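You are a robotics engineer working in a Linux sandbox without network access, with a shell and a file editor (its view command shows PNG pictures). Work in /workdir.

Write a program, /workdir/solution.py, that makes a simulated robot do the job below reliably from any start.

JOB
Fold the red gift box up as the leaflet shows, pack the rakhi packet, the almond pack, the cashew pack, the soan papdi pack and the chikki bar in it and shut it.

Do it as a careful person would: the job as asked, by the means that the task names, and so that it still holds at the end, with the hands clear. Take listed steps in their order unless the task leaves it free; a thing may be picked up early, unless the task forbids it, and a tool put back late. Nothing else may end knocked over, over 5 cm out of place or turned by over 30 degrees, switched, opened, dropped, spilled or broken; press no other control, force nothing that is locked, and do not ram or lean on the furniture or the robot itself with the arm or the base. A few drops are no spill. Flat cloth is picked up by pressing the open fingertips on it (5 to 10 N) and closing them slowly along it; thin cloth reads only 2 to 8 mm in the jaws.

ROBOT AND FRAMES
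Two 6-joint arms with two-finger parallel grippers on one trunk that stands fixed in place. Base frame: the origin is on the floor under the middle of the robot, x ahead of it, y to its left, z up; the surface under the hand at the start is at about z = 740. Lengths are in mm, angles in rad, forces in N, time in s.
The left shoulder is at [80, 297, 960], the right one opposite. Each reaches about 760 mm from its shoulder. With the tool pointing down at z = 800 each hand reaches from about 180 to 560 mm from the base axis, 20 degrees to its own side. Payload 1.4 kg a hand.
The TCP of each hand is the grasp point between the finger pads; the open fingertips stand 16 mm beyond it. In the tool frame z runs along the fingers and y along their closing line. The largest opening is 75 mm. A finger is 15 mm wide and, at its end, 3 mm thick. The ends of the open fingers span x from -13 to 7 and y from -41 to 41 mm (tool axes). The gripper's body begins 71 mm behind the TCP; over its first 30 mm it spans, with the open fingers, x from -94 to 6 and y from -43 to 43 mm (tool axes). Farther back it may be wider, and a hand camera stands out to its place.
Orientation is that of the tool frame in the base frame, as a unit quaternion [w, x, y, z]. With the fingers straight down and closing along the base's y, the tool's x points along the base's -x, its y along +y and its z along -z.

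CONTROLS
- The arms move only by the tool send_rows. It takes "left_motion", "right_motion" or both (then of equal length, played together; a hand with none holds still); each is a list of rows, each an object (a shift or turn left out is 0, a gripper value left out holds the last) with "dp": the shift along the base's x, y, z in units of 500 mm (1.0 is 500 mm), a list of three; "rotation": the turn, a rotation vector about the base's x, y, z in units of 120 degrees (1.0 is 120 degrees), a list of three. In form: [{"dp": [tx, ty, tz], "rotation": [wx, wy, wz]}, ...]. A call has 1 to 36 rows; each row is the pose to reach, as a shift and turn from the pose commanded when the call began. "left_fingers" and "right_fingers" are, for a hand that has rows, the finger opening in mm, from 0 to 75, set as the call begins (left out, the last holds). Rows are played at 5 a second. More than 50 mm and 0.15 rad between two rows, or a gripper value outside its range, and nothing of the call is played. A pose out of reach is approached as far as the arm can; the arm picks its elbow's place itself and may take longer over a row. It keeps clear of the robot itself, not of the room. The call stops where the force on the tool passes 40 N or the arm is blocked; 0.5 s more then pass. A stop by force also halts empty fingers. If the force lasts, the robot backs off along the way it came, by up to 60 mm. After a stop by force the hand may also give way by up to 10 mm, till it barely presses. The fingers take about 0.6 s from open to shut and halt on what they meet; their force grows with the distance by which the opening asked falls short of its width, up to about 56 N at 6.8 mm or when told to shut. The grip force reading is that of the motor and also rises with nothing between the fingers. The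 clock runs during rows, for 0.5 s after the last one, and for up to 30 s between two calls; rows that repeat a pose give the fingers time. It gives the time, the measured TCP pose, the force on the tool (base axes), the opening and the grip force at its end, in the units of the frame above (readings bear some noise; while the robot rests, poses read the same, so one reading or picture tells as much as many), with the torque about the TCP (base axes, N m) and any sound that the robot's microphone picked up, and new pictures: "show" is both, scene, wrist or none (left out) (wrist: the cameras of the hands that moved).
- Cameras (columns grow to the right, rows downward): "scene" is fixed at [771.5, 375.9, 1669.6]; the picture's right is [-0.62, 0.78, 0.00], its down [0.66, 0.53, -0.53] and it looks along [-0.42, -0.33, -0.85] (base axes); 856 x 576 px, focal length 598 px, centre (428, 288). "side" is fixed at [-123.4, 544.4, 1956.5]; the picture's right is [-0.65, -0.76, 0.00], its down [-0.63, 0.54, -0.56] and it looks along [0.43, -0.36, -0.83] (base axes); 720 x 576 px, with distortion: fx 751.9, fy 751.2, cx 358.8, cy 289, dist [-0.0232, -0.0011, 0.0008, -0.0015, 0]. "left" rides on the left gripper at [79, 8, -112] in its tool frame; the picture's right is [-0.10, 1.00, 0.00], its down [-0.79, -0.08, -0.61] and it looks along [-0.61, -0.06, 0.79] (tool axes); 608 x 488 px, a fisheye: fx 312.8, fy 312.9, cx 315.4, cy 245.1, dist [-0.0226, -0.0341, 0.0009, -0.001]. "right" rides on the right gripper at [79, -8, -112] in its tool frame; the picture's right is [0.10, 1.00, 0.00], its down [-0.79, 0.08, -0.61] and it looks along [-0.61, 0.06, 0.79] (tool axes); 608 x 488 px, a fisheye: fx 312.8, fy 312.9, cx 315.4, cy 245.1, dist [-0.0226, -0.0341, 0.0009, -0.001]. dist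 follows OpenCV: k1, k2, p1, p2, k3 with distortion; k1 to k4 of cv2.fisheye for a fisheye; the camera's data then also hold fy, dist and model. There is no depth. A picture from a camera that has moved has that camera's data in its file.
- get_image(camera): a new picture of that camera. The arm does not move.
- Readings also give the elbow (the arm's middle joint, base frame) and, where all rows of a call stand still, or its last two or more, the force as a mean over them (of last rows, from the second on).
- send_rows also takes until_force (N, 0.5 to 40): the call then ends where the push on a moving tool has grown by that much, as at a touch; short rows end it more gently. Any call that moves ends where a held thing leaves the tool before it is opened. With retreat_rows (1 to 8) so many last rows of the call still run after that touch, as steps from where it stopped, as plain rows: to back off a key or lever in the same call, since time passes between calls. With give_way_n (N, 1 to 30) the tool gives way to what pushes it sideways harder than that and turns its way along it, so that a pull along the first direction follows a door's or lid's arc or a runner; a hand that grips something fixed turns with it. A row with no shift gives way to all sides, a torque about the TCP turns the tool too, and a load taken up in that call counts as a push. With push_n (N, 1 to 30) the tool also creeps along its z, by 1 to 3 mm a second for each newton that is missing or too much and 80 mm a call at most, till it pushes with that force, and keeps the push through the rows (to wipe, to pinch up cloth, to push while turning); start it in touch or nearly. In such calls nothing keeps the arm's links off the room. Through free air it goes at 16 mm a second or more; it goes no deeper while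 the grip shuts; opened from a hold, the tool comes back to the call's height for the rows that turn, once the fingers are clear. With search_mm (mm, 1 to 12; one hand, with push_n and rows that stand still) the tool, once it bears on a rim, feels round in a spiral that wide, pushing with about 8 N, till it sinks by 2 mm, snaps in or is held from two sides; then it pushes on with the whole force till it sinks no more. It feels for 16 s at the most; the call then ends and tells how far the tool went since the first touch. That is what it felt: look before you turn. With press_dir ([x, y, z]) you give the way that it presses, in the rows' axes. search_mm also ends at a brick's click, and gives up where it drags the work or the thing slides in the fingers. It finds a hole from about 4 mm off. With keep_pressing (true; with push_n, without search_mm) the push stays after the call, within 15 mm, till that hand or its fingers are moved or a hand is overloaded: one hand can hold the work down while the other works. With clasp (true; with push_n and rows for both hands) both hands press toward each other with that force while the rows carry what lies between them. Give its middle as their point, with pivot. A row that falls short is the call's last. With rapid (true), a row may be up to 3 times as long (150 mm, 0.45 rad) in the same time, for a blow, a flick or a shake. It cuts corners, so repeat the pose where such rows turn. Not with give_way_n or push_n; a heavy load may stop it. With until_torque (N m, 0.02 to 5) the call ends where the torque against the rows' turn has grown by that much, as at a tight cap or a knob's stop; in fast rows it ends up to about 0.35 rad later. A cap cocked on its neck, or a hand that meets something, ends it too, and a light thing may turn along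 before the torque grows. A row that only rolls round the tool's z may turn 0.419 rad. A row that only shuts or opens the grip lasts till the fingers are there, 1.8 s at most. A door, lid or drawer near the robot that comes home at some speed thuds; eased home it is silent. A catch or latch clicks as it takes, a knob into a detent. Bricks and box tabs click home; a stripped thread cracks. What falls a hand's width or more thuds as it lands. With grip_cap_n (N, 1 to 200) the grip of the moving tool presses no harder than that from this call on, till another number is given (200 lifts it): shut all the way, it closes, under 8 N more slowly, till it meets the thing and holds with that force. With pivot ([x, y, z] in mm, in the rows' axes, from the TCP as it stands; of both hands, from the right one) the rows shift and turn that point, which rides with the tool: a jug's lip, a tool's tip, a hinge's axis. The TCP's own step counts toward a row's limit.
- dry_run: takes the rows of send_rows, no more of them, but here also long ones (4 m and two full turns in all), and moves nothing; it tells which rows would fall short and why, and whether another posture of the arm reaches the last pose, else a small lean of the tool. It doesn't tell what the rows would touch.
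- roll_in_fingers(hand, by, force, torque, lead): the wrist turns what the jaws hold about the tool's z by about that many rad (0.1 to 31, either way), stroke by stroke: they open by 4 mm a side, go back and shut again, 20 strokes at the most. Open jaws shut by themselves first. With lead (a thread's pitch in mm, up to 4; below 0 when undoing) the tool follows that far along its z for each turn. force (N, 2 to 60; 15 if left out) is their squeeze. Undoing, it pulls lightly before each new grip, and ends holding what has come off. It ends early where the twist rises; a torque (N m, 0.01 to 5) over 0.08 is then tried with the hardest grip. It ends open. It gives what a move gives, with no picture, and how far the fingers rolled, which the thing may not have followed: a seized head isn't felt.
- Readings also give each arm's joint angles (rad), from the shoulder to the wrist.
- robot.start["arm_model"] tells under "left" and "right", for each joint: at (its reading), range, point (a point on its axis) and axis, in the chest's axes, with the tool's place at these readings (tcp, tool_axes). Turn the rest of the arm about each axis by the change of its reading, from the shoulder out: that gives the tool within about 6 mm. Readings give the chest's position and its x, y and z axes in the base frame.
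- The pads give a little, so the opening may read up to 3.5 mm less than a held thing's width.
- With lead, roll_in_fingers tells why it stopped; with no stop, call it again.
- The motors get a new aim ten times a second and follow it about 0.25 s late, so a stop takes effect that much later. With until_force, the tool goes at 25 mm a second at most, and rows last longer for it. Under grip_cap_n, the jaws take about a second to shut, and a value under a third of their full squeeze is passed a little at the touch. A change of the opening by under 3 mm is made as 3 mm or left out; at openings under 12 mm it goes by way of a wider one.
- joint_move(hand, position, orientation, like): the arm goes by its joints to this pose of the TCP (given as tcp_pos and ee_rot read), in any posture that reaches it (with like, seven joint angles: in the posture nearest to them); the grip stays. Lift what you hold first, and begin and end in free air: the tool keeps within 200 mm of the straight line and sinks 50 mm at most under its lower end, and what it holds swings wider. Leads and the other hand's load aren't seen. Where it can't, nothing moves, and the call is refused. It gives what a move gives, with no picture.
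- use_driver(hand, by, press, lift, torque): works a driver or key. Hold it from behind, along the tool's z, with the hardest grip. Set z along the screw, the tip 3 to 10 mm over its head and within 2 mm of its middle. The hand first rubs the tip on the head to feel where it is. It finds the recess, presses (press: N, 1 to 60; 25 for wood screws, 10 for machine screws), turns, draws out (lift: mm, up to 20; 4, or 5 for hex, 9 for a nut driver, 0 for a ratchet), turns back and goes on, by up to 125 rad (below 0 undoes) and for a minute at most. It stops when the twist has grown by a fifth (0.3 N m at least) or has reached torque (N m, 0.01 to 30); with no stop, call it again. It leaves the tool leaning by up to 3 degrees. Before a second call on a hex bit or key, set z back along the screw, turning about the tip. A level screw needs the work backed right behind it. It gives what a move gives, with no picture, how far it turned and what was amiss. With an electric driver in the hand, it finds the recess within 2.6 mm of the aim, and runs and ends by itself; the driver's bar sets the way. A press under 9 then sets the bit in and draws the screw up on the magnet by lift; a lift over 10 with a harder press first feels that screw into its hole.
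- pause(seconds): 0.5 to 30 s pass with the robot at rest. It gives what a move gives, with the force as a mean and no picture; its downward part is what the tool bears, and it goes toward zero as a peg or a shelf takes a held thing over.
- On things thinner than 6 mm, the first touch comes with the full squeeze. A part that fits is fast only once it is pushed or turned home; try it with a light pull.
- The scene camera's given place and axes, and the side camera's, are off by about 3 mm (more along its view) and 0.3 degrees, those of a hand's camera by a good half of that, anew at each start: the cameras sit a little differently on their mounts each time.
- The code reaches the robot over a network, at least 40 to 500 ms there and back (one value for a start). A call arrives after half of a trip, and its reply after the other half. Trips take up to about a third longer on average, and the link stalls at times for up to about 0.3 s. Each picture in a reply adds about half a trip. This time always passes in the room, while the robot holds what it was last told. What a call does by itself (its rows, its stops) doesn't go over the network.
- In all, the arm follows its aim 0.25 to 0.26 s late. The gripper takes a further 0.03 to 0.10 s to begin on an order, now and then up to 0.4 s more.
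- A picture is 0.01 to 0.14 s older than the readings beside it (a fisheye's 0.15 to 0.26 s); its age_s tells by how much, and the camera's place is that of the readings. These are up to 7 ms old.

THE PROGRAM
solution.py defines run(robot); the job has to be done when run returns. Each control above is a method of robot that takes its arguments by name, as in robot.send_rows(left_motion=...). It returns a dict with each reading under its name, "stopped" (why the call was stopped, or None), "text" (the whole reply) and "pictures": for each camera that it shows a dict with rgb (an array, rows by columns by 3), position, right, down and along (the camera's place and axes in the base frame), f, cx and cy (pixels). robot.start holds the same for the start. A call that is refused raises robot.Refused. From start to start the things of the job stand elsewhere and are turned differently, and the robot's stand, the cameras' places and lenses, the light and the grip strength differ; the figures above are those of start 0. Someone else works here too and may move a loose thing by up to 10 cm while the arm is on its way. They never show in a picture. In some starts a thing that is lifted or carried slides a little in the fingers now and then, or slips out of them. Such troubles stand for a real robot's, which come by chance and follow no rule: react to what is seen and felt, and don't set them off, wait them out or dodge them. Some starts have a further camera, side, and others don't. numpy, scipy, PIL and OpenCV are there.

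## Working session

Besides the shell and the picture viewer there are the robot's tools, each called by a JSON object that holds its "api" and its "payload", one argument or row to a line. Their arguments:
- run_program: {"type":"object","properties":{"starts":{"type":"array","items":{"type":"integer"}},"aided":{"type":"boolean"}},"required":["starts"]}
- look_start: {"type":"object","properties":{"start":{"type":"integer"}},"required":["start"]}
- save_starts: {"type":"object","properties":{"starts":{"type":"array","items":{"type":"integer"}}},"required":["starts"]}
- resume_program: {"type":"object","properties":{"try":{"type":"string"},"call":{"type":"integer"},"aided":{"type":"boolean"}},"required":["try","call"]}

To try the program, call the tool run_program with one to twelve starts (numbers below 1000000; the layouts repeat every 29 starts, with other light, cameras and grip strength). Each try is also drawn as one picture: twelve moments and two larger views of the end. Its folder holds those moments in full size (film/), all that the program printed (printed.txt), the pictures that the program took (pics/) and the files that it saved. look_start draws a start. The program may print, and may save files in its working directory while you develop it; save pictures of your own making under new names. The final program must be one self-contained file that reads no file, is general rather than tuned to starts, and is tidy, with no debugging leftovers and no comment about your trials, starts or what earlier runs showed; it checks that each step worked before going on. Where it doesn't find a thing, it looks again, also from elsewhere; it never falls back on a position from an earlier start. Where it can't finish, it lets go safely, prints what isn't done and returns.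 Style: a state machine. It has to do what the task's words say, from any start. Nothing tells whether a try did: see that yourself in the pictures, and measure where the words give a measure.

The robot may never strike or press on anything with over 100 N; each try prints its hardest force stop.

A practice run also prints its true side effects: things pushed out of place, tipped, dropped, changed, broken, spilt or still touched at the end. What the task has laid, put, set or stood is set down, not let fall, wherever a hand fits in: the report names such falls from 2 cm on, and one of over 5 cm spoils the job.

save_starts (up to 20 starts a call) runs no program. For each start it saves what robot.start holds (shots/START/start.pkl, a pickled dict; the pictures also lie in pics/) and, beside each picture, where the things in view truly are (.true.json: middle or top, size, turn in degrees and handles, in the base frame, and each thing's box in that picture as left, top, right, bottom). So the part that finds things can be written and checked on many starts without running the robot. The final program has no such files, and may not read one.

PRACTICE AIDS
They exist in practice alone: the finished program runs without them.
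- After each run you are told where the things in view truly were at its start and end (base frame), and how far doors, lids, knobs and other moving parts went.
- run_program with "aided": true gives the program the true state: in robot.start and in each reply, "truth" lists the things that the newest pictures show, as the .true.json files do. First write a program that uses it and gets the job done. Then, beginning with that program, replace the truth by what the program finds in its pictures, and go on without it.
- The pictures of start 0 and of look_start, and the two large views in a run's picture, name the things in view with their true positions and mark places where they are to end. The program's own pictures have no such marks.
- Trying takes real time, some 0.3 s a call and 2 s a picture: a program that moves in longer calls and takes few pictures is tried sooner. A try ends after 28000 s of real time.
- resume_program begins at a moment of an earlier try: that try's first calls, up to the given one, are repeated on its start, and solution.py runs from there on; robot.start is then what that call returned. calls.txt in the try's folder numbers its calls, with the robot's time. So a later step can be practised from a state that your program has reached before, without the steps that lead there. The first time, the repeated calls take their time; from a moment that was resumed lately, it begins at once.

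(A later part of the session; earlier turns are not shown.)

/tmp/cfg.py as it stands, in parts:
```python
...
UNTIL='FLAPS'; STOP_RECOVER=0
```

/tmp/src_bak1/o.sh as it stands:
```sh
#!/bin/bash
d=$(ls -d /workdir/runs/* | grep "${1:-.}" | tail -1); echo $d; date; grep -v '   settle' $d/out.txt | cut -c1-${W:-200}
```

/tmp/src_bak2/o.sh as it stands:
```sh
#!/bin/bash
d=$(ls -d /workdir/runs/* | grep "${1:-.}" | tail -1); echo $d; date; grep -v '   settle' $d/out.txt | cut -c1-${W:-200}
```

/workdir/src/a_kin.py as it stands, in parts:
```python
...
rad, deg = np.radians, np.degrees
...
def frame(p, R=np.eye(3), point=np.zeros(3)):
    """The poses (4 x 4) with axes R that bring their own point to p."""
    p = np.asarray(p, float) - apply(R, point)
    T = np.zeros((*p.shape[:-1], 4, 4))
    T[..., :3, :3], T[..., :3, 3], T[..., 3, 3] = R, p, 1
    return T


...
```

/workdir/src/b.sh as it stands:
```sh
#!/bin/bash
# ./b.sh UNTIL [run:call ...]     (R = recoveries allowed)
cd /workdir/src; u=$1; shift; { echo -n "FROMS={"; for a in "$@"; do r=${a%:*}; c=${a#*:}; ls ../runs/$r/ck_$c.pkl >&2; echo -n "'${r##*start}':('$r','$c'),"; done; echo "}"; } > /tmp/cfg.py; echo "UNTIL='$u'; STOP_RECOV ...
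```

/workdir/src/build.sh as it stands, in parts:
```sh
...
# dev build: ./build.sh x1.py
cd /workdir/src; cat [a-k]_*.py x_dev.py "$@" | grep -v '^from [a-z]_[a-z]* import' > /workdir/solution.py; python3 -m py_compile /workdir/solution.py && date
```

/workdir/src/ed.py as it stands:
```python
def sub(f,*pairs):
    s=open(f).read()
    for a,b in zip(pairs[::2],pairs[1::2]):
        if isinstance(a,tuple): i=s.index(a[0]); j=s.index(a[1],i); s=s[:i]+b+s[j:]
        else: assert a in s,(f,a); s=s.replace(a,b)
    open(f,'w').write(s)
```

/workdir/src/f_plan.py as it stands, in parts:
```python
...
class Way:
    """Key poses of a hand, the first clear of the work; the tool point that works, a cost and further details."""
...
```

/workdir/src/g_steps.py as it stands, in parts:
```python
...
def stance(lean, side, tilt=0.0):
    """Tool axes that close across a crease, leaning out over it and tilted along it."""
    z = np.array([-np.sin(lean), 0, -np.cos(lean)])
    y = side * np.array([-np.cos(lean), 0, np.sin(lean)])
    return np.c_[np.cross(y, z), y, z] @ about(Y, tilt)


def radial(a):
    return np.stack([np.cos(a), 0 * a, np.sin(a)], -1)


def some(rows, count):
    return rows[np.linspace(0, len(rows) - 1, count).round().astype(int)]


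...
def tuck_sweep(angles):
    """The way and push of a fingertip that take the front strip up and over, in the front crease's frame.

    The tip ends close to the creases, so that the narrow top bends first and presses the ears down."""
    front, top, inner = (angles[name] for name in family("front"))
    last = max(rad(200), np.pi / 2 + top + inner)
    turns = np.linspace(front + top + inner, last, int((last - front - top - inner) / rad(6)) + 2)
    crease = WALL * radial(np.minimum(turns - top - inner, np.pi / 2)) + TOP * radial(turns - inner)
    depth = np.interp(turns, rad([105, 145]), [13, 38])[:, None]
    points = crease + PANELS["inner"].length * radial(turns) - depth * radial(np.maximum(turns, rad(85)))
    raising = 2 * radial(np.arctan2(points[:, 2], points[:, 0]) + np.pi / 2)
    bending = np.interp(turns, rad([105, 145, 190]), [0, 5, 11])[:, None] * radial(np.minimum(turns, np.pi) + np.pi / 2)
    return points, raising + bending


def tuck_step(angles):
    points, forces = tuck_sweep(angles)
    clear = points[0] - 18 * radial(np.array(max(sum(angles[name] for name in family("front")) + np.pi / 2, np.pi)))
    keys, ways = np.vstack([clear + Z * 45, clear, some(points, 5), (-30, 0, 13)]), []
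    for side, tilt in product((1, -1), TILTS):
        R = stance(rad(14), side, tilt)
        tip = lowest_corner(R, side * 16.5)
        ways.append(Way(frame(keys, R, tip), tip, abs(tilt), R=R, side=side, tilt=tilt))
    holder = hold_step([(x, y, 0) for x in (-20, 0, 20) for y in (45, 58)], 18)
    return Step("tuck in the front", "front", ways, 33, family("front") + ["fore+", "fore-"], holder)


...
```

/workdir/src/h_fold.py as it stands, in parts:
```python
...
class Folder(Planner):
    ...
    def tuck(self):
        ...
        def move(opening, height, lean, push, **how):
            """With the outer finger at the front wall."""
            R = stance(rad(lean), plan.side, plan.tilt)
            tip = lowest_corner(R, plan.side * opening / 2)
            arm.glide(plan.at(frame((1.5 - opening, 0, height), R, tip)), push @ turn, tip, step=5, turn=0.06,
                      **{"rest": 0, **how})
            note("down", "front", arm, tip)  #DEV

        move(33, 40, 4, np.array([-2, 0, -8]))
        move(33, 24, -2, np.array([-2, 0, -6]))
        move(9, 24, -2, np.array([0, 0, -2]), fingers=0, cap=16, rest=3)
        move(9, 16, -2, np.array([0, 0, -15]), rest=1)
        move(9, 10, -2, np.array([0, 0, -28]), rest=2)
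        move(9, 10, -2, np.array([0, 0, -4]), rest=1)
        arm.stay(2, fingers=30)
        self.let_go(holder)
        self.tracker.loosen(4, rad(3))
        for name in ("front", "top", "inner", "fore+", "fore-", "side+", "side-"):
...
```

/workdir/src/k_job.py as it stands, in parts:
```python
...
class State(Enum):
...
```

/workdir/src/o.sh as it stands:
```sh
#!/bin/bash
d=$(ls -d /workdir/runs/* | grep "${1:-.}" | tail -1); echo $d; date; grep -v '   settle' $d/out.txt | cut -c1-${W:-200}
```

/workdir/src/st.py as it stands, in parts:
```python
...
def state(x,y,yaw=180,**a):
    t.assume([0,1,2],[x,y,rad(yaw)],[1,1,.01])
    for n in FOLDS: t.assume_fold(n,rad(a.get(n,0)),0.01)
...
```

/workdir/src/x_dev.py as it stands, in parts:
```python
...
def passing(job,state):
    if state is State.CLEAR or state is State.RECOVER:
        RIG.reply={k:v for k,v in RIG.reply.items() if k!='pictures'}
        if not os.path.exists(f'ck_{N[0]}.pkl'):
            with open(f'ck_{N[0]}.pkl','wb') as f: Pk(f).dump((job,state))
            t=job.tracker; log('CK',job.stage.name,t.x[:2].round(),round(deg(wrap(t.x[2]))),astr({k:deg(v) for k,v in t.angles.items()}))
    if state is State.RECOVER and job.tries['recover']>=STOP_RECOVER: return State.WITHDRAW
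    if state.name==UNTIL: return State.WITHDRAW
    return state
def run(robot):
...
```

{"api": "resume_program", "payload": {
  "try": "044_start49",
  "call": 248,
  "aided": true
}}

```text
start 49: the program ran to its end; ended at 521 s after 28 calls; force stops 1, the hardest at 40 N; side effects: none; picture: runs/046_start49/film.png
truly, at the start (base frame, mm): red gift box middle [446.0, -209.0, 742.0], turned 21.0 degrees; rakhi packet middle [378.0, 416.0, 748.0], turned -30.0 degrees; red gift box inside top [445.0, -208.0, 743.0], turned 21.0 degrees; almond pack middle [406.0, 214.0, 750.0], turned 129.0 degrees; cashew pack middle [561.0, 292.0, 750.0], turned -29.0 degrees; soan papdi pack middle [531.0, 171.0, 750.0], turned -18.0 degrees; chikki bar middle [344.0, -427.0, 748.0], turned -56.0 degrees; red gift box left back ear middle [286.0, -149.0, 742.0], turned to -0.0 degrees (shut 90.0, open 0.0); red gift box left lid wing middle [257.0, -40.0, 742.0], turned to 0.0 degrees (shut 90.0, open 0.0); red gift box back wall middle [406.0, -103.0, 742.0], turned to -0.1 degrees (shut 90.0, open 0.0); red gift box left side middle [326.0, -254.0, 742.0], turned to -0.0 degrees (shut 90.0, open 0.0); red gift box lid middle [368.0, -2.0, 742.0], turned to 0.1 degrees (shut 90.0, open 0.0); red gift box left front ear middle [365.0, -360.0, 742.0], turned to -0.0 degrees (shut 90.0, open 0.0); red gift box lid flap middle [332.0, 95.0, 742.0], turned to -0.0 degrees (shut 90.0, open 0.0); red gift box right back ear middle [526.0, -59.0, 742.0], turned to -0.0 degrees (shut 90.0, open 0.0); red gift box front wall middle [485.0, -315.0, 742.0], turned to -0.0 degrees (shut 90.0, open 0.0)
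truly, at the end (base frame, mm): red gift box middle [400.0, -95.0, 742.0], turned -5.0 degrees; rakhi packet middle [378.0, 416.0, 748.0], turned -30.0 degrees; red gift box inside top [400.0, -93.0, 743.0], turned -5.0 degrees; almond pack middle [446.0, 486.0, 750.0], turned 180.0 degrees; cashew pack middle [503.0, 386.0, 750.0], turned 0.0 degrees; soan papdi pack middle [542.0, 488.0, 750.0], turned 0.0 degrees; chikki bar middle [503.0, -467.0, 748.0], turned 0.0 degrees; red gift box inner wall middle [391.0, -197.0, 809.0], turned to 29.2 degrees (shut 90.0, open 0.0); red gift box wall top middle [390.0, -214.0, 786.0], turned to 49.4 degrees (shut 90.0, open 0.0); red gift box left front ear middle [319.0, -172.0, 770.0], turned to 88.4 degrees (shut 90.0, open 0.0); red gift box front wall middle [391.0, -198.0, 762.0], turned to 50.5 degrees (shut 90.0, open 0.0); red gift box lid flap middle [426.0, 229.0, 742.0], turned to 0.2 degrees (shut 90.0, open 0.0); red gift box left lid wing middle [301.0, 139.0, 742.0], turned to 0.2 degrees (shut 90.0, open 0.0); red gift box right front ear middle [469.0, -186.0, 772.0], turned to 86.1 degrees (shut 90.0, open 0.0); red gift box left side middle [297.0, -86.0, 768.0], turned to 85.8 degrees (shut 90.0, open 0.0); red gift box lid middle [418.0, 126.0, 741.0], turned to 0.0 degrees (shut 90.0, open 0.0)
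truly, parts that move: red gift box left back ear turns from 90 (shut) to 0 (open) degrees: -0 at the start, -78.6 to 167.6 on the way, 66.3 at the end; red gift box left lid wing turns from 90 (shut) to 0 (open) degrees: 0 at the start, 0 to 0.2 on the way, 0.2 at the end; red gift box back wall turns from 90 (shut) to 0 (open) degrees: -0.1 at the start, -0.3 to 0.1 on the way, -0 at the end; red gift box left side turns from 90 (shut) to 0 (open) degrees: -0 at the start, -0.1 to 161.3 on the way, 85.8 at the end; red gift box lid turns from 90 (shut) to 0 (open) degrees: 0.1 at the start, -0.1 to 0.1 on the way, 0 at the end; red gift box left front ear turns from 90 (shut) to 0 (open) degrees: -0 at the start, -78.6 to 172 on the way, 88.4 at the end; red gift box lid flap turns from 90 (shut) to 0 (open) degrees: -0 at the start, -0 to 0.3 on the way, 0.2 at the end; red gift box right back ear turns from 90 (shut) to 0 (open) degrees: -0 at the start, -27.9 to 172 on the way, 87.6 at the end
Trouble: the carton does not look as expected
Not done: folding the front wall, locking the front wall, folding the wings and the flap, folding the back wall, shutting the lid, packing the rakhi packet, packing the almond pack, packing the cashew pack, packing the soan papdi pack, packing the chikki bar
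```

```bash
cd /workdir/src; for s in 31 49; do W=215 ./o.sh start$s | grep -v "see \|scan"; done
```

```text
/workdir/runs/045_start31
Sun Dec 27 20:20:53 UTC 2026
263 CK FRONT [403.  29.] 178 front=33 top=2 inner=8 side+=86 fore+=86 aft+=86 side-=82 fore-=83 aft-=85
263 t=528 TUCK IN THE FRONT  left score 1.97 at [  -0. -210.   69.] z [-0.01, -0.24, -0.97] x [-1.0, 0.0, 0.0] | right score 1.38 at [20. 56. 20.] z [0.05, 0.25, -0.97] x [-0.2, -0.9, -0.3] gap 45
266   press right 18 [-0.9 -0.1 18.5]
268   sweep [23.1  1.9 96.3] aim [28.4 -0.  94.3] w 33.4 g 0.0 F [ 2. -1. -1.] tr 9 0.02 front=66 top=10 inner=14 side+=86 fore+=87 fore-=85 [411.0, 32.0, 741.0] 179.0 
269   sweep [-29.8   2.   90.5] aim [-17.7   0.   83.1] w 33.4 g 0.2 F [2. 1. 4.] tr 13 0.01 front=90 top=15 inner=21 side+=86 fore+=90 fore-=92 [411.0, 32.0, 741.0] 179.0 
270   sweep [-40.2  -0.2  63.7] aim [-19.5   0.   59.7] w 33.4 g 0.1 F [-1. -3. 10.] tr 32 0.09 front=90 top=47 inner=24 side+=86 fore+=92 fore-=97 [411.0, 32.0, 741.0] 179.0 
271   sweep [-38.4  -0.6  61.8] aim [-19.6   0.   47. ] w 33.1 g 0.1 F [-2. -0. 20.] tr 63 0.17 front=90 top=50 inner=22 side+=86 fore+=91 fore-=96 [411.0, 32.0, 741.0] 179.0 
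272   down [-44.3   0.3  54.7] aim [-31.5   0.   40. ] w 33.1 g 0.1 F [ 2.  2. 13.] tr 40 0.09 front=91 top=60 inner=22 side+=86 fore+=94 fore-=98 [411.0, 32.0, 741.0] 179.0 
273   down [-45.5   0.   49.4] aim [-31.5   0.   24. ] w 33.3 g 0.0 F [ 2.  2. 16.] tr 44 0.05 front=91 top=69 inner=20 side+=87 fore+=95 fore-=98 [411.0, 32.0, 741.0] 179.0 
274   down [-12.2  -1.3  49. ] aim [-7.5  0.  24. ] w 11.2 g 1.8 F [-1. -2. 12.] tr 29 0.04 front=82 top=84 inner=16 side+=88 fore+=89 fore-=89 [412.0, 32.0, 741.0] 179.0 
275   down [-9.6  1.2 42.9] aim [-7.5  0.  16. ] w 0.0 g 39.2 F [ 0.  1. 29.] tr 74 0.09 front=85 top=93 inner=13 side+=90 fore+=89 fore-=89 [412.0, 32.0, 741.0] 179.0 
276 STOP stopped in row 5 (left hand): the force on the tool passed its limit at 41 N (the readings are from after the stop); the commanded pose is now the measured one []
276   trail [[125.97, 0.16]]
276   down [-11.1   4.5  53.4] aim [-11.1   4.5  53.4] w 0.0 g 0.1 F [-1.  0.  6.] tr 0 0.00 front=73 top=78 inner=14 side+=87 fore+=88 fore-=87 [408.0, 30.0, 741.0] 179.0 
277   down [-10.6   4.1  44.6] aim [-7.5  0.  10. ] w 0.0 g 0.0 F [ 1.  4. 28.] tr 51 0.04 front=72 top=91 inner=17 side+=90 fore+=89 fore-=89 [408.0, 30.0, 742.0] 179.0 
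279 STOP None ['right hand out of reach, approached as far as the arm can: row 2 (row 2: the arm would meet the other arm; short by 6.0 mm and 0.017 rad)']
279   trail [[55.98, 0.06]]
282 CK FRONT [402.  20.] 179 front=66 top=90 inner=90 side+=86 fore+=89 aft+=86 side-=88 fore-=94 aft-=85
282 t=559 PICK UP THE CHIKKI BAR  right score 0.66 at [-178.  360.   25.] z [0.0, -0.34, -0.94] x [-0.0, 0.9, -0.3] 
282 t=559 SET DOWN THE CHIKKI BAR  right score 1.39 at [-173.  366.   21.] z [0.34, 0.0, -0.94] x [-0.9, 0.0, -0.3] 
284 resync right [ 18.5  18.2 -47.2]
285   confirm chikki bar [-13.3   2.5  -4. ] 0.52
285   seen [-3.2 12.4 44. ] aim [-3.8 12.1 38.2] w 63.7 g 0.1 F [-1. -2.  1.] tr 10 0.01  [410.0, 21.0, 742.0] 179.0 err [-9.6 -5.2  0.5] 0 tilt 0
285 CK FRONT [402.  18.] 178 front=65 top=90 inner=90 flap=-2 side+=86 fore+=88 aft+=86 side-=88 fore-=93 aft-=85
285 t=570 PICK UP THE CHIKKI BAR  right score 1.37 at [-165.  355.   21.] z [0.0, -0.34, -0.94] x [-0.0, 0.9, -0.3] 
285 t=570 SET DOWN THE CHIKKI BAR  right score 1.31 at [-173.  364.   21.] z [0.34, 0.0, -0.94] x [-0.9, 0.0, -0.3] 
286   confirm chikki bar [ 0.8  0.  -0.8] 0.53
286   seen [-4.3 -3.4 34.9] aim [-4.4 -0.8 36. ] w 63.7 g 0.2 F [-0.  4. -1.] tr 7 0.03  [410.0, 21.0, 742.0] 179.0 err [-8.8 -5.2 -0.2] 0 tilt 0
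290   grip [-3.6 -1.2 -6.7] aim [-4.8  0.  -5. ] w 39.7 g 13.4 F [-1. -3. -1.] tr 6 0.00  [410.0, 21.0, 742.0] 179.0 err [-8.8 -5.2 -1.2] 0 tilt 0
294   held fit [5.1 0.  2.4] 0.59 true [-4.8  3.8 -0.3] 1
297   down [-168.7  362.8    0.4] aim [-172.9  363.     3.5] w 39.7 g 13.1 F [-2. -0.  4.] tr 18 0.04  [410.0, 21.0, 742.0] 179.0 
299   confirm chikki bar [-8.  -0.8 -1.2] 0.63
299 PLACED chikki bar [ 562.  -350.8  747.2] off [-8.  -0.8 -1.2] seat False err [-9.  -4.8 -0.8] 0 tilt 0
299 CK FRONT [402.  18.] 178 front=64 top=90 inner=90 side+=86 fore+=87 aft+=86 side-=88 fore-=93 aft-=85
299 t=590 TUCK IN THE FRONT  left score 1.96 at [  -0. -101.   59.] z [-0.01, -0.24, -0.97] x [-1.0, 0.0, 0.0] | right score 1.36 at [20. 56. 20.] z [0.05, 0.25, -0.97] x [-0.2, -0.9, -0.3] gap 44
300 resync left [  1.2   2.5 -17.5]
303   press right 18 [ 0.3  2.1 18. ]
307   sweep [25.8  7.5  3. ] aim [ 7.6  0.  39.2] w 33.8 g 1.3 F [4. 1. 1.] tr 16 0.06 front=16 top=54 inner=10 side+=87 fore+=87 side-=82 fore-=84 [409.0, 21.0, 741.0] 179.0 
308   sweep [25.2  7.6  2.5] aim [ 0.3  0.  39.9] w 33.8 g 1.9 F [ 6. -1.  4.] tr 22 0.06 front=16 top=54 inner=10 side+=87 fore+=87 side-=82 fore-=84 [409.0, 21.0, 741.0] 179.0 
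309   sweep [23.   8.3  3.4] aim [-3.4  0.  39.8] w 33.8 g 1.9 F [4. 2. 2.] tr 23 0.07 front=21 top=54 inner=10 side+=87 fore+=87 side-=82 fore-=84 [409.0, 21.0, 741.0] 179.0 
310   sweep [21.4  8.7  3.5] aim [-7.   0.  39.3] w 33.9 g 3.1 F [6. 2. 5.] tr 24 0.07 front=23 top=54 inner=10 side+=87 fore+=87 side-=82 fore-=84 [409.0, 21.0, 741.0] 179.0 
311   down [ 7.1  9.1 16.9] aim [-31.5   0.   40. ] w 34.4 g 5.1 F [10.  4.  8.] tr 43 0.15 front=52 top=42 inner=7 side+=87 fore+=87 side-=82 fore-=84 [409.0, 20.0, 741.0] 179.0 
312   down [ 4.5  9.4 16.9] aim [-31.5   0.   24. ] w 34.4 g 5.2 F [ 9.  3. 11.] tr 50 0.16 front=58 top=42 inner=6 side+=87 fore+=87 side-=82 fore-=84 [409.0, 20.0, 741.0] 179.0 
313   down [26.4  8.5 20.1] aim [-7.5  0.  24. ] w 20.3 g 7.6 F [ 5. -2.  6.] tr 34 0.15 front=55 top=40 inner=2 side+=87 fore+=87 side-=82 fore-=84 [410.0, 20.0, 741.0] 179.0 
314   down [27.1  9.1 16.5] aim [-7.5  0.  16. ] w 19.0 g 14.3 F [ 5.  0. 23.] tr 61 0.09 front=55 top=49 inner=7 side+=87 fore+=87 side-=82 fore-=84 [410.0, 20.0, 741.0] 179.0 
315   down [29.3 13.3  8.9] aim [-7.5  0.  10. ] w 19.4 g 16.8 F [ 5. -1. 38.] tr 92 0.06 front=53 top=54 inner=7 side+=87 fore+=87 side-=82 fore-=84 [410.0, 20.0, 741.0] 179.0 
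316   down [26.3  8.7 18.7] aim [-7.5  0.  10. ] w 18.9 g 13.6 F [ 6. -0. 12.] tr 43 0.14 front=54 top=54 inner=7 side+=87 fore+=87 side-=82 fore-=84 [410.0, 20.0, 741.0] 179.0 
318 STOP None ['right hand out of reach, approached as far as the arm can: row 5 (row 5: the arm would meet the other arm; short by 11.0 mm and 0.0 rad)']
318   trail [[67.26, 0.02]]
319 STOP None ['left hand out of reach, approached as far as the arm can: row 4 (row 4: the arm would meet the other arm; short by 8.0 mm and 0.0 rad)']
319   trail [[17.22, 0.03]]
321 CK FRONT [404. -25.] 178 front=65 top=90 inner=90 back=4 side+=85 fore+=86 aft+=86 side-=85 fore-=90 aft-=85
321 t=621 PICK UP THE CHIKKI BAR  right score 1.10 at [-163.  320.   19.] z [0.53, 0.0, -0.85] x [-0.8, 0.0, -0.5] 
321 t=621 SET DOWN THE CHIKKI BAR  right score 1.15 at [-212.  338.   20.] z [0.53, 0.0, -0.85] x [-0.8, 0.0, -0.5] 
323 resync right [ -0.7   1.1 -59.9]
324   confirm chikki bar [ 0.8 -1.3  0. ] 0.59
324   seen [ 0.8  0.3 38.9] aim [-2.   0.7 36.1] w 63.7 g 0.0 F [-0.  0.  2.] tr 10 0.02  [412.0, -19.0, 741.0] 178.0 err [-8.2 -6.1 -0.8] 0 tilt 0
329   grip [-2.8  0.  -5.8] aim [-2.5 -0.  -5. ] w 39.7 g 12.9 F [-1.  1.  1.] tr 8 0.02  [412.0, -19.0, 741.0] 178.0 err [-8.2 -4.1 -0.8] -1 tilt 0
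332   held fit [-1.1  0.   0.7] 0.5 true [-8.7  4.9  3.6] 1
335   down [-213.9  336.7    1.3] aim [-217.9  336.     3.5] w 39.7 g 13.2 F [ 2. -1.  3.] tr 21 0.05  [412.0, -19.0, 741.0] 178.0 
337   confirm chikki bar [-3.8 -1.9  0.5] 0.59
337 PLACED chikki bar [ 606.2 -371.9  749. ] off [-3.8 -1.9  0.5] seat False err [-9.8 -4.9  1. ] -1 tilt 0
337 CK FRONT [404. -25.] 178 front=65 top=90 inner=90 back=3 lid=-2 side+=85 fore+=86 aft+=86 wing+=5 side-=84 fore-=90 aft-=85
337 t=646 SLIDE THE CARTON  right score 1.52 at [104.  27.  30.] z [0.09, 0.2, -0.97] x [-0.0, -1.0, -0.2] 
338 resync left [  1.3  -4.  -21.5]
343   pinch [ 0.7 29.9 12.1] aim [ 1. 30. 12.] w 2.6 g 22.0 F [-1. -1.  1.] tr 6 0.01 side+=86 fore+=87 aft+=86 [413.0, -19.0, 742.0] 178.0 
344   dragged [106.8 -17.1  14.8] aim [106.6 -18.8  14.4] w 2.6 g 21.6 F [1. 2. 1.] tr 4 0.01 front=31 top=50 inner=10 side+=86 fore+=87 aft+=86 side-=82 aft-=84 [409.0, 28.0, 741.0] -179.0 
345 predicted [399.6  24.6] -178.8132863492896
348 CK FRONT [401.  24.] -179 front=62 top=90 inner=90 back=2 lid=-2 side+=85 fore+=87 aft+=86 wing+=6 side-=83 fore-=88 aft-=85
348 t=664 TUCK IN THE FRONT  left score 1.93 at [  -0. -103.   59.] z [0.0, -0.24, -0.97] x [-1.0, -0.0, 0.0] | right score 1.41 at [20. 56. 20.] z [0.04, 0.26, -0.97] x [-0.2, -1.0, -0.3] gap 45
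351   press right 18 [-0.5  1.6 18.2]
355   sweep [20.8  9.2 16.4] aim [ 9.7  0.  38.6] w 32.8 g 0.1 F [1. 2. 1.] tr 20 0.02 front=4 top=45 inner=10 side+=86 fore+=87 fore-=84 [409.0, 28.0, 741.0] -179.0 
356   sweep [14.5 10.8 14.6] aim [ 1.5  0.  39.8] w 33.0 g 0.0 F [1. 1. 1.] tr 19 0.02 front=10 top=45 inner=9 side+=86 fore+=87 fore-=84 [409.0, 28.0, 741.0] -179.0 
357   sweep [11.7 11.1 13.6] aim [-2.6  0.  39.7] w 33.0 g 0.0 F [1. 2. 1.] tr 19 0.02 front=11 top=44 inner=9 side+=86 fore+=87 fore-=84 [409.0, 28.0, 741.0] -179.0 
358   sweep [ 9.9 11.3 12.9] aim [-6.7  0.  39.2] w 33.0 g 0.0 F [1. 2. 1.] tr 20 0.02 front=11 top=44 inner=9 side+=86 fore+=87 fore-=84 [409.0, 28.0, 741.0] -179.0 
359   down [-28.9   1.8  21.4] aim [-31.5   0.   40. ] w 33.0 g 0.1 F [2. 4. 0.] tr 19 0.02 front=19 top=44 inner=9 side+=86 fore+=87 fore-=84 [409.0, 28.0, 741.0] -179.0 
360   down [-36.    0.9  10.4] aim [-31.5   0.   24. ] w 33.0 g 0.2 F [3. 4. 0.] tr 19 0.01 front=19 top=44 inner=9 side+=86 fore+=87 fore-=84 [409.0, 28.0, 741.0] -179.0 
361   down [-3.4  1.2 18.7] aim [-7.5  0.  24. ] w 0.0 g 0.0 F [-1. -2. -1.] tr 12 0.02 front=19 top=44 inner=9 side+=86 fore+=87 fore-=84 [409.0, 28.0, 741.0] -179.0 
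362   down [ 2.7  5.9 -3.6] aim [-7.5  0.  16. ] w 0.0 g 0.0 F [-0.  1.  9.] tr 39 0.04 front=5 top=44 inner=9 side+=86 fore+=87 fore-=84 [409.0, 28.0, 741.0] -179.0 
363   down [ 3.   6.2 -6.9] aim [-7.5  0.  10. ] w 0.0 g 0.3 F [-1.  1. 26.] tr 78 0.10 top=44 inner=9 side+=86 fore+=87 fore-=84 [409.0, 28.0, 741.0] -179.0 
364   down [-2.1 -0.8  2.9] aim [-7.5  0.  10. ] w 0.0 g 0.1 F [ 1.  2. -0.] tr 14 0.03 front=14 top=44 inner=9 side+=86 fore+=87 fore-=84 [409.0, 28.0, 741.0] -179.0 
369 CK FRONT [401.  23.] -179 front=16 top=90 inner=90 side+=85 fore+=90 aft+=86 side-=82 fore-=90 aft-=85
369 t=695 FOLD THE FRONT  left score 1.26 at [-18. -65.  22.] z [0.0, -0.17, -0.98] x [-1.0, -0.0, 0.0] | right score 1.04 at [36. 52. 20.] z [0.24, 0.44, -0.87] x [-0.4, -0.8, -0.5] gap 35
372   press right 20 [-0.3  0.4 21.5]
378   hook [-59.8 -30.6   0. ] aim [  0.2 -18.   -1.3] w 73.8 g 0.1 F [12. -0. -3.] tr 61 0.22 front=15 top=44 side+=86 fore+=87 side-=78 fore-=132 [411.0, 25.0, 741.0] -179.0 
379   sweep [-60.7 -30.2  -3. ] aim [  3.  -18.   -3.6] w 74.1 g 0.1 F [10. -5. 15.] tr 59 0.19 front=15 top=44 side+=86 fore+=87 side-=78 fore-=132 [411.0, 25.0, 741.0] -179.0 
380   sweep [-54.6 -27.7  -9. ] aim [  4.4 -18.   -1.5] w 74.1 g 0.1 F [ 3. -1. 30.] tr 107 0.17 front=15 top=44 side+=86 fore+=87 side-=78 fore-=130 [411.0, 25.0, 741.0] -179.0 
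385 CK FRONT [405.  21.] -180 front=15 top=90 inner=90 side+=85 fore+=86 aft+=86 side-=80 fore-=90 aft-=85
385 t=718 FOLD THE FRONT  left score 1.30 at [-18. -65.  22.] z [0.0, -0.17, -0.98] x [-1.0, -0.0, 0.0] | right score 1.09 at [36. 52. 20.] z [0.25, 0.43, -0.87] x [-0.4, -0.8, -0.5] gap 35
388   press right 20 [ 0.8  2.8 19.8]
394   hook [-60.5 -26.7  -0.5] aim [  0.1 -18.   -1.3] w 73.8 g 0.1 F [11. -1. -4.] tr 61 0.22 front=16 top=44 side+=86 fore+=86 side-=76 fore-=129 [413.0, 20.0, 741.0] -180.0 
395   sweep [-61.3 -26.1  -3.7] aim [  2.9 -18.   -3.6] w 74.2 g 0.0 F [11. -4. 14.] tr 61 0.20 front=16 top=44 side+=86 fore+=86 side-=76 fore-=129 [413.0, 20.0, 741.0] -180.0 
396   sweep [-54.9 -23.1 -11.1] aim [  4.4 -18.   -1.4] w 74.1 g 0.0 F [ 4. -1. 30.] tr 109 0.15 front=16 top=44 side+=86 fore+=86 side-=76 fore-=128 [413.0, 20.0, 741.0] -180.0 
401 CK FRONT [406.  18.] 180 front=16 top=90 inner=90 side+=85 fore+=86 aft+=86 side-=78 fore-=90 aft-=85
401 t=740 FOLD THE FRONT  left score 1.29 at [-18. -65.  22.] z [-0.0, -0.17, -0.98] x [-1.0, 0.0, 0.0] | right score 1.10 at [36. 52. 20.] z [0.25, 0.43, -0.87] x [-0.4, -0.7, -0.5] gap 35
404   press right 20 [-0.8  2.3 21.7]
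410   hook [-52.1 -24.   -1.3] aim [  0.2 -18.   -1.3] w 73.9 g 0.0 F [13.  3. -1.] tr 66 0.24 front=15 top=44 side+=86 fore+=86 side-=75 fore-=124 [414.0, 19.0, 741.0] -180.0 
411   sweep [-52.1 -24.1  -3.8] aim [  3.2 -18.   -3.9] w 74.2 g 0.0 F [10. -4. 15.] tr 57 0.18 front=15 top=44 side+=86 fore+=86 side-=75 fore-=124 [414.0, 19.0, 741.0] -180.0 
412   sweep [-47.  -23.5  -8.2] aim [  4.7 -18.   -1.6] w 74.1 g 0.1 F [ 5.  1. 29.] tr 105 0.14 front=15 top=44 side+=86 fore+=86 side-=75 fore-=122 [414.0, 19.0, 741.0] -180.0 
417 CK FRONT [407.  16.] 180 front=17 top=91 inner=90 side+=85 fore+=86 aft+=85 side-=76 fore-=90 aft-=86
417 t=762 FOLD THE FRONT  left score 1.29 at [-18. -65.  22.] z [-0.0, -0.17, -0.98] x [-1.0, 0.0, 0.0] | right score 1.10 at [36. 52. 20.] z [0.25, 0.43, -0.87] x [-0.4, -0.7, -0.5] gap 35
420   press right 20 [-1.7  0.9 19.8]
426   hook [-50.2 -22.9  -1.2] aim [  0.2 -18.   -1.3] w 74.1 g 0.0 F [12.  0.  0.] tr 68 0.25 front=14 top=44 side+=86 fore+=86 side-=75 fore-=122 [415.0, 18.0, 741.0] -180.0 
427   sweep [-50.6 -23.   -3.5] aim [  3.5 -18.   -4.1] w 74.2 g 0.1 F [10. -0. 13.] tr 52 0.17 front=14 top=44 side+=86 fore+=86 side-=75 fore-=122 [415.0, 17.0, 741.0] -180.0 
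428   sweep [-45.8 -22.3  -7.8] aim [  5.1 -18.   -1.7] w 74.2 g 0.0 F [ 3. -0. 26.] tr 97 0.12 front=14 top=44 side+=86 fore+=86 side-=75 fore-=120 [415.0, 17.0, 741.0] -180.0 
433 CK FRONT [407.  14.] 180 front=18 top=91 inner=90 side+=85 fore+=86 aft+=85 side-=75 fore-=90 aft-=85
433 GIVE UP could not fold the front
439 END FRONT t 795.0 {'find the box': 1, 'look': 1, 'move the chikki bar aside': 4, 'move the almond pack aside': 1, 'slide the carton within reach': 8, 'pry up the inner': 1, 'pry up the side-': 1, 'fold the side-
/workdir/runs/046_start49
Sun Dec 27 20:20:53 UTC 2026
248 CK FRONT [406. -27.] 0 front=35 inner=10 side+=82 fore+=85 aft+=88 side-=86 fore-=87 aft-=85
248 t=473 TUCK IN THE FRONT  right score 1.97 at [   0. -208.   72.] z [0.0, 0.24, -0.97] x [-1.0, 0.0, 0.0] | left score 1.41 at [-20.  56.  20.] z [0.04, -0.26, -0.97] x [-0.2, 1.0, -0.3] gap 45
251   press left 18 [ 0.9 -0.4 21.9]
255   sweep [ 19.8   1.1 100.7] aim [26.2 -0.  94.7] w 32.7 g 0.0 F [ 2. -2. -0.] tr 6 0.01 front=69 top=8 inner=16 fore+=86 side-=87 fore-=88 [404.0, -27.0, 741.0] 0.0 
256   sweep [-32.4   1.   92.3] aim [-17.7  -0.   82.2] w 32.7 g 0.2 F [2. 0. 4.] tr 11 0.02 front=90 top=15 inner=25 fore+=91 side-=86 fore-=90 [404.0, -27.0, 741.0] 0.0 
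257   sweep [-45.3   2.8  68.4] aim [-19.4  -0.   59.7] w 32.7 g 0.0 F [ 1. -1.  9.] tr 31 0.09 front=90 top=40 inner=30 fore+=94 side-=87 fore-=91 [404.0, -27.0, 741.0] 0.0 
258   sweep [-41.9   3.8  64.5] aim [-19.7  -0.   47.2] w 32.1 g 0.2 F [-1. -2. 17.] tr 58 0.16 front=87 top=56 inner=27 fore+=92 side-=87 fore-=89 [404.0, -27.0, 741.0] 0.0 
259   down [-49.9   3.5  54.9] aim [-31.5  -0.   40. ] w 32.7 g 0.0 F [ 1. -4. 13.] tr 35 0.08 front=91 top=70 inner=25 fore+=97 side-=87 fore-=94 [404.0, -27.0, 741.0] 0.0 
260   down [-50.9   3.   51.1] aim [-31.5  -0.   24. ] w 32.7 g 0.1 F [ 1. -2. 15.] tr 40 0.05 front=91 top=73 inner=25 fore+=97 side-=87 fore-=95 [404.0, -27.0, 741.0] 0.0 
261   down [-17.6   4.   49.9] aim [-7.5 -0.  24. ] w 0.6 g 0.1 F [-1. -3. 10.] tr 25 0.05 front=87 top=80 inner=21 fore+=91 side-=88 fore-=90 [404.0, -27.0, 741.0] 0.0 
262 STOP stopped in row 6 (right hand): the force on the tool passed its limit at 40 N (the readings are from after the stop); the commanded pose is now the measured one []
262   trail [[49.78, 0.16]]
262   down [-36.6   7.4   9. ] aim [-36.6   7.4   9. ] w 0.6 g 0.0 F [-1.  0.  1.] tr 0 0.00 front=88 top=90 inner=49 side+=90 fore+=90 fore-=90 [403.0, -39.0, 741.0] -1.0 
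263   down [-23.2   6.6  -5.2] aim [-7.5 -0.  10. ] w 0.4 g 0.1 F [-4. -1. 26.] tr 74 0.15 front=86 top=81 inner=54 side+=90 fore+=89 fore-=89 [403.0, -55.0, 741.0] -1.0 
264   down [-7.8  2.6 -1.3] aim [-7.5 -0.  10. ] w 0.4 g 0.1 F [-2.  1.  0.] tr 6 0.00 front=83 top=76 inner=45 side+=89 fore+=89 fore-=89 [400.0, -78.0, 742.0] -4.0 
266 STOP None ['left hand out of reach, approached as far as the arm can: row 4 (row 4: the arm would meet the other arm; short by 7.0 mm and 0.017 rad)']
266   trail [[52.17, 0.12]]
269 TROUBLE the carton does not look as expected
269 CK FRONT [406. -27.] 0 front=25 inner=10 side+=90 fore+=90 aft+=88 side-=90 fore-=90 aft-=85
272 resync left [ 35.9 -34.1 -23.1]
275 resync right [ 0.  -9.  -3.5]
276 END FRONT t 521.2 {'find the box': 1, 'look': 1, 'move the chikki bar aside': 1, 'move the cashew pack aside': 1, 'move the almond pack aside': 1, 'move the soan papdi pack aside': 1, 'slide the carton within re
```

```bash
cd /workdir/src; cat > /tmp/e.py <<'EOF'
from ed import sub
sub('g_steps.py','raising = 2 * radial','raising = 1.2 * radial','[0, 5, 11])[:, None] * radial(np.minimum(turns, np.pi) + np.pi / 2)','[0, 1.5, 8])[:, None] * -Z',
'''np.vstack([clear + Z * 45, clear, some(points, 5), (-30, 0, 13)]), []''','''np.vstack([clear + Z * 45, clear, some(points, 5)]), []''',
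'''        ways.append(Way(frame(keys, R, tip), tip, abs(tilt), R=R, side=side, tilt=tilt))''',
'''        astride = frame([(-32, 0, 15), (-20, 0, 75)], stance(-rad(2), side, tilt), tip)
        ways.append(Way([*frame(keys, R, tip), *astride], tip, abs(tilt), R=R, side=side, tilt=tilt))''',
'for y in (45, 58)], 18)','for y in (45, 58, 70)], 18)')
sub('h_fold.py','np.array([-2, 0, -8])','np.array([-1, 0, -5])','np.array([-2, 0, -6])','np.array([-1.5, 0, -3])')
sub('x_dev.py',"    if state.name==UNTIL: return State.WITHDRAW","    if state.name==UNTIL: return State.WITHDRAW\n    if UNTIL=='ONE' and job.tries['tuck in the front']>=1: return State.END")
EOF
PYTHONPATH=. python3 /tmp/e.py; R=0 ./b.sh ONE 044_start31:263 044_start33:181 044_start36:210 044_start49:248; sed -n '/def check_folds/,/def check_packs/p' j_see.py | head -70;  sed -n '/def scan/,/^    def [a-z]*_/p' j_see.py d_track.py | head -40
```

```text
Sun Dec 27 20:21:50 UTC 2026
    def check_folds(self, views, names):
        """Corrects those of the creases that stand otherwise than thought; tells whether the views then agree."""
        changed = self.scan_folds(views, names)
        if changed:
            self.tracker.loosen(2)
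            for name, angle in changed.items():
                self.tracker.assume_fold(name, angle, rad(6))
            self.refit(views)
        return agreement(views) > 0.66

    def tones(self, view, points):
        """Colours against the table's, as logarithms: red over green, green over blue, and brightness."""
        c = np.log((view.colours(points) + 8) / (self.white[view.name] + 8))
        return np.stack([c[..., 0] - c[..., 1], c[..., 1] - c[..., 2], c.mean(-1)], -1)

    def learn_white(self, views):
        grid, samples = ground((360, 620), (-380, 600), 12), {}
        for view in views:
            colours = view.colours(grid)[~self.rig.hidden(view, grid)]
            samples.setdefault(view.name, []).extend([*colours[redness(colours) < 0.2], (130, 130, 120)])
        self.white = {name: np.median(rows, 0).astype("f4") for name, rows in samples.items()}

    def table_border(self, views, grid):
        """The row of the grid at which the table's colour ends all along, and how clearly it does."""
        profile = np.zeros(len(grid) - 2)
        for view in views:
            tones = self.tones(view, grid) * (3, 3, 1)
            tones[self.rig.hidden(view, grid) | (tones[..., 0] > 0.5)] = np.nan
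            steps = np.ma.masked_invalid(tones[2:] - tones[:-2])
            step = norm(np.ma.median(steps, 1).filled(0)) * ramp(steps[..., 0].count(1), 8, 30)
            profile += ramp(step, 0.06, 0.4)
        return grid[profile.argmax() + 1, 0], profile.max() - np.median(profile)

    def find_table(self, views):
        """Finds the table's near edge, and the wall at its right end."""
        edge, clearness = self.table_border(views, ground((120, 420), (-400, 600), 4))
        log("table", edge[0], round(clearness, 2))  #DEV
        self.rig.table_edge = edge[0] if clearness > 1.5 else SHELF[0][0, 3] + SHELF[1][0]  # else it is under the shelf
        foot, clearness = self.table_border(views, ground((self.rig.table_edge, 720), (-760, -380), 4).swapaxes(0, 1))
        log("wall", foot[1], round(clearness, 2))  #DEV
        if clearness > 0.6:
            self.rig.furniture["wall"] = frame([500, foot[1] - 192, 1000]), np.array([700, 200, 700])

    def find_leaflet(self, views):
        spots = np.array([(up * np.sin(BOARD_LEAN), a, up * np.cos(BOARD_LEAN)) for a, up in PICTURES + BLANKS])
        weights = np.r_[np.ones(len(PICTURES)), -np.ones(len(BLANKS))] / len(PICTURES)
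        best = np.array([780, 0, TABLE, 0])
        for offsets in (lattice((260, 27), (500, 46), (0, 1), (0.8, 11)), lattice((20, 9), (20, 9), (0, 1), (0.16, 9))):
            points = place(level_poses(best + offsets)[:, None], spots)
            answers = sum((ramp(redness(view.colours(points)), 0.08, 0.2) * view.shows(view.project(points))) @ weights
                          for view in views)
            answers *= box_gap((best + offsets)[:, None, :3], 0, panel_boxes(self.tracker.frames(), NAMES)) > 20
            best = best + offsets[answers.argmax()]
        log("leaflet", best[:2], deg(best[3]), round(answers.max(), 2))  #DEV
        if answers.max() > 0.9:
            middle = frame(np.zeros(3), about(Y, BOARD_LEAN), (-20, 0, -BOARD[1] / 2))
            self.rig.furniture["leaflet"] = level_poses(best) @ middle, np.array([26, *(BOARD / 2 + 6)])

    def fit_pack(self, pack, views, turn=0.2):
        """Fits the pack's edges to the views near where it is thought to be; returns its pose and their sharpness."""
        spots, normals, frames = *pack.edges(), self.tracker.frames()
        best = np.append(pack.pose[:3, 3], heading_of(pack.pose))
        points, sights = place(pack.pose, spots), []
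        for view in views:
            shown = ~self.rig.hidden(view, points, [pack.name])
            shown &= (spots[:, 2] > 0) | ((normals @ local(pack.pose, view.eye)) > norm(pack.size))
            shown &= card_depth(frames, view.eye, unit(points - view.eye)) > norm(points - view.eye) - 12
            if shown[spots[:, 2] > 0].mean() > 0.55:
                sights.append((view, shown, norm(best[:3] - view.eye) / view.focal[0]))
        if not sights:
    def scan_folds(self, views, names):
        """Tries all angles of these creases against the views' silhouettes; returns those that are not as thought."""
        views, angles, changed = [self.silhouette(view) for view in views], self.tracker.angles, {}
        for name in names:
            low = -60 if name[:-1] in ("fore", "aft") else 0
            trials = np.append(angles[name], rad(np.arange(low, 121, 5)))
            gains = np.array([sum(explained(self.tracker.frames(**{**changed, name: angle})) for explained in views)
                              for angle in trials])
            area = sum(4 * PANELS[member].half[:2].prod() for member in family(name))
            gains = (gains - gains[0]) / area - 0.03 * abs(trials - trials[0])
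            log("  scan", name, round(deg(trials[0])), "->", round(deg(trials[gains.argmax()])), round(gains.max(), 3))  #DEV
            if gains.max() > 0.12 and abs(trials[gains.argmax()] - trials[0]) > rad(8):
                changed[name] = trials[gains.argmax()]
        return changed

    def check_folds(self, views, names):../runs/044_start31/ck_263.pkl
../runs/044_start33/ck_181.pkl
../runs/044_start36/ck_210.pkl
../runs/044_start49/ck_248.pkl
```

{"api": "resume_program", "payload": {
  "try": "044_start31",
  "call": 263,
  "aided": true
}}

```text
start 31: the program ran to its end; ended at 570 s after 24 calls; force stops 0; side effects: none; picture: runs/047_start31/film.png
truly, at the start (base frame, mm): red gift box middle [480.0, 141.0, 741.0], turned 149.0 degrees; rakhi packet middle [525.0, 490.0, 748.0], turned -24.0 degrees; red gift box inside top [480.0, 140.0, 743.0], turned 149.0 degrees; almond pack middle [557.0, 329.0, 753.0], turned 178.0 degrees; cashew pack middle [378.0, 386.0, 750.0], turned -137.0 degrees; soan papdi pack middle [689.0, 343.0, 750.0], turned 165.0 degrees; chikki bar middle [562.0, -331.0, 748.0], turned -140.0 degrees; red gift box right lid wing middle [264.0, 9.0, 741.0], turned to 0.0 degrees (shut 90.0, open 0.0); red gift box lid middle [366.0, -48.0, 741.0], turned to 0.0 degrees (shut 90.0, open 0.0); red gift box lid flap middle [313.0, -137.0, 741.0], turned to 0.0 degrees (shut 90.0, open 0.0); red gift box right back ear middle [313.0, 111.0, 741.0], turned to 0.0 degrees (shut 90.0, open 0.0); red gift box back wall middle [422.0, 44.0, 741.0], turned to 0.0 degrees (shut 90.0, open 0.0); red gift box left lid wing middle [465.0, -112.0, 741.0], turned to 0.0 degrees (shut 90.0, open 0.0); red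 gift box right side middle [371.0, 207.0, 741.0], turned to 0.0 degrees (shut 90.0, open 0.0); red gift box left back ear middle [532.0, -21.0, 741.0], turned to 0.0 degrees (shut 90.0, open 0.0); red gift box left side middle [590.0, 75.0, 742.0], turned to -0.0 degrees (shut 90.0, open 0.0)
truly, at the end (base frame, mm): red gift box middle [407.0, -53.0, 741.0], turned 176.0 degrees; rakhi packet middle [525.0, 490.0, 748.0], turned -24.0 degrees; red gift box inside top [407.0, -55.0, 743.0], turned 176.0 degrees; almond pack middle [390.0, 492.0, 750.0], turned 179.0 degrees; cashew pack middle [378.0, 386.0, 750.0], turned -137.0 degrees; soan papdi pack middle [689.0, 343.0, 750.0], turned 165.0 degrees; chikki bar middle [567.0, -341.0, 748.0], turned 90.0 degrees; red gift box right lid wing middle [273.0, -268.0, 742.0], turned to 0.2 degrees (shut 90.0, open 0.0); red gift box lid middle [390.0, -274.0, 741.0], turned to 0.0 degrees (shut 90.0, open 0.0); red gift box lid flap middle [383.0, -377.0, 742.0], turned to 0.3 degrees (shut 90.0, open 0.0); red gift box right back ear middle [326.0, -132.0, 771.0], turned to 86.7 degrees (shut 90.0, open 0.0); red gift box back wall middle [398.0, -166.0, 741.0], turned to -0.0 degrees (shut 90.0, open 0.0); red gift box left lid wing middle [507.0, -286.0, 742.0], turned to 0.4 degrees (shut 90.0, open 0.0); red gift box left back ear middle [477.0, -144.0, 773.0], turned to 84.7 degrees (shut 90.0, open 0.0); red gift box inner wall middle [417.0, 80.0, 813.0], turned to 9.5 degrees (shut 90.0, open 0.0); red gift box wall top middle [416.0, 68.0, 786.0], turned to 5.4 degrees (shut 90.0, open 0.0)
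truly, parts that move: red gift box right lid wing turns from 90 (shut) to 0 (open) degrees: 0 at the start, 0 to 0.2 on the way, 0.2 at the end; red gift box lid turns from 90 (shut) to 0 (open) degrees: 0 at the start, -0.1 to 0 on the way, 0 at the end; red gift box lid flap turns from 90 (shut) to 0 (open) degrees: 0 at the start, 0 to 0.3 on the way, 0.3 at the end; red gift box right back ear turns from 90 (shut) to 0 (open) degrees: 0 at the start, 0 to 86.9 on the way, 86.7 at the end; red gift box back wall turns from 90 (shut) to 0 (open) degrees: 0 at the start, 0 to 0.1 on the way, -0 at the end; red gift box left lid wing turns from 90 (shut) to 0 (open) degrees: 0 at the start, 0 to 0.4 on the way, 0.4 at the end; red gift box right side turns from 90 (shut) to 0 (open) degrees: 0 at the start, 0 to 86.3 on the way, 84.2 at the end; red gift box left back ear turns from 90 (shut) to 0 (open) degrees: 0 at the start, 0 to 84.9 on the way, 84.7 at the end
Trouble: the carton does not look as expected
Not done: folding the front wall, locking the front wall, folding the wings and the flap, folding the back wall, shutting the lid, packing the rakhi packet, packing the almond pack, packing the cashew pack, packing the soan papdi pack, packing the chikki bar
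```

```bash
cd /workdir/src; for s in 31; do W=185 ./o.sh start$s | grep -v "see \|scan" | head -24; done
```

```text
/workdir/runs/047_start31
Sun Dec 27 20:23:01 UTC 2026
263 CK FRONT [403.  29.] 178 front=33 top=2 inner=8 side+=86 fore+=86 aft+=86 side-=82 fore-=83 aft-=85
263 t=528 TUCK IN THE FRONT  left score 1.97 at [  -0. -210.   69.] z [-0.01, -0.24, -0.97] x [-1.0, 0.0, 0.0] | right score 1.13 at [23. 71. 20.] z [0.47, 0.16, -0.87] x [-0.8, -0.3, -
266   press right 18 [ 0.8  0.4 18.7]
268   sweep [27.7  1.3 95.4] aim [28.5  0.  94.2] w 33.4 g 0.0 F [ 2. -0. -1.] tr 10 0.02 front=63 top=10 inner=14 side+=86 fore+=87 fore-=84 [411.0, 32.0, 741.0] 179.0 
269   sweep [-17.8   1.2  85.6] aim [-17.7   0.   83.1] w 33.4 g 0.0 F [2. 0. 3.] tr 10 0.01 front=90 top=11 inner=15 side+=86 fore+=90 fore-=91 [411.0, 32.0, 741.0] 179.0 
270   sweep [-11.7   1.4  64.7] aim [-19.5   0.   59.7] w 33.3 g 0.1 F [3. 1. 8.] tr 24 0.02 front=91 top=16 inner=19 side+=86 fore+=100 fore-=94 [411.0, 32.0, 741.0] 179.0 
271   sweep [-3.5  1.2 52.5] aim [-19.6   0.   47. ] w 33.3 g 0.1 F [ 4. -1. 17.] tr 37 0.04 front=91 top=7 inner=10 side+=86 fore+=108 fore-=97 [411.0, 32.0, 741.0] 179.0 
272   down [-2.9  3.1 44. ] aim [-31.5   0.   40. ] w 33.0 g 0.1 F [8. 1. 7.] tr 34 0.07 front=92 top=8 inner=10 side+=85 fore+=117 fore-=100 [411.0, 32.0, 741.0] 179.0 
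273   down [-3.4  2.9 42.3] aim [-31.5   0.   24. ] w 32.6 g 0.0 F [10.  3. 12.] tr 44 0.10 front=93 top=12 inner=12 side+=85 fore+=134 fore-=107 [411.0, 32.0, 741.0] 179.0 
274   down [ 1.6 -0.4 32.4] aim [-7.5  0.  24. ] w 0.0 g 0.1 F [-0. -1.  3.] tr 12 0.02 front=90 top=10 inner=14 side+=85 fore+=90 fore-=90 [411.0, 32.0, 741.0] 179.0 
275   down [ 2.   0.2 22.2] aim [-7.5  0.  16. ] w 0.0 g 0.0 F [ 1.  1. 21.] tr 53 0.06 front=90 top=12 inner=14 side+=85 fore+=91 fore-=91 [411.0, 32.0, 741.0] 179.0 
276   down [ 4.9  2.9 14.3] aim [-7.5  0.  10. ] w 0.0 g 0.1 F [ 1.  3. 34.] tr 86 0.11 front=90 top=13 inner=14 side+=85 fore+=91 fore-=92 [411.0, 32.0, 741.0] 179.0 
277   down [ 2.  -0.6 24.2] aim [-7.5  0.  10. ] w 0.0 g 0.1 F [3. 5. 8.] tr 21 0.03 front=91 top=12 inner=14 side+=85 fore+=93 fore-=92 [411.0, 32.0, 741.0] 179.0 
282 TROUBLE the carton does not look as expected
282 CK FRONT [403.  29.] 178 front=90 top=90 inner=90 side+=90 fore+=90 aft+=86 side-=90 fore-=90 aft-=85
287 END FRONT t 570.2 {'find the box': 1, 'look': 1, 'move the chikki bar aside': 1, 'move the almond pack aside': 1, 'slide the carton within reach': 7, 'pry up the inner': 1, 'pry up 
```

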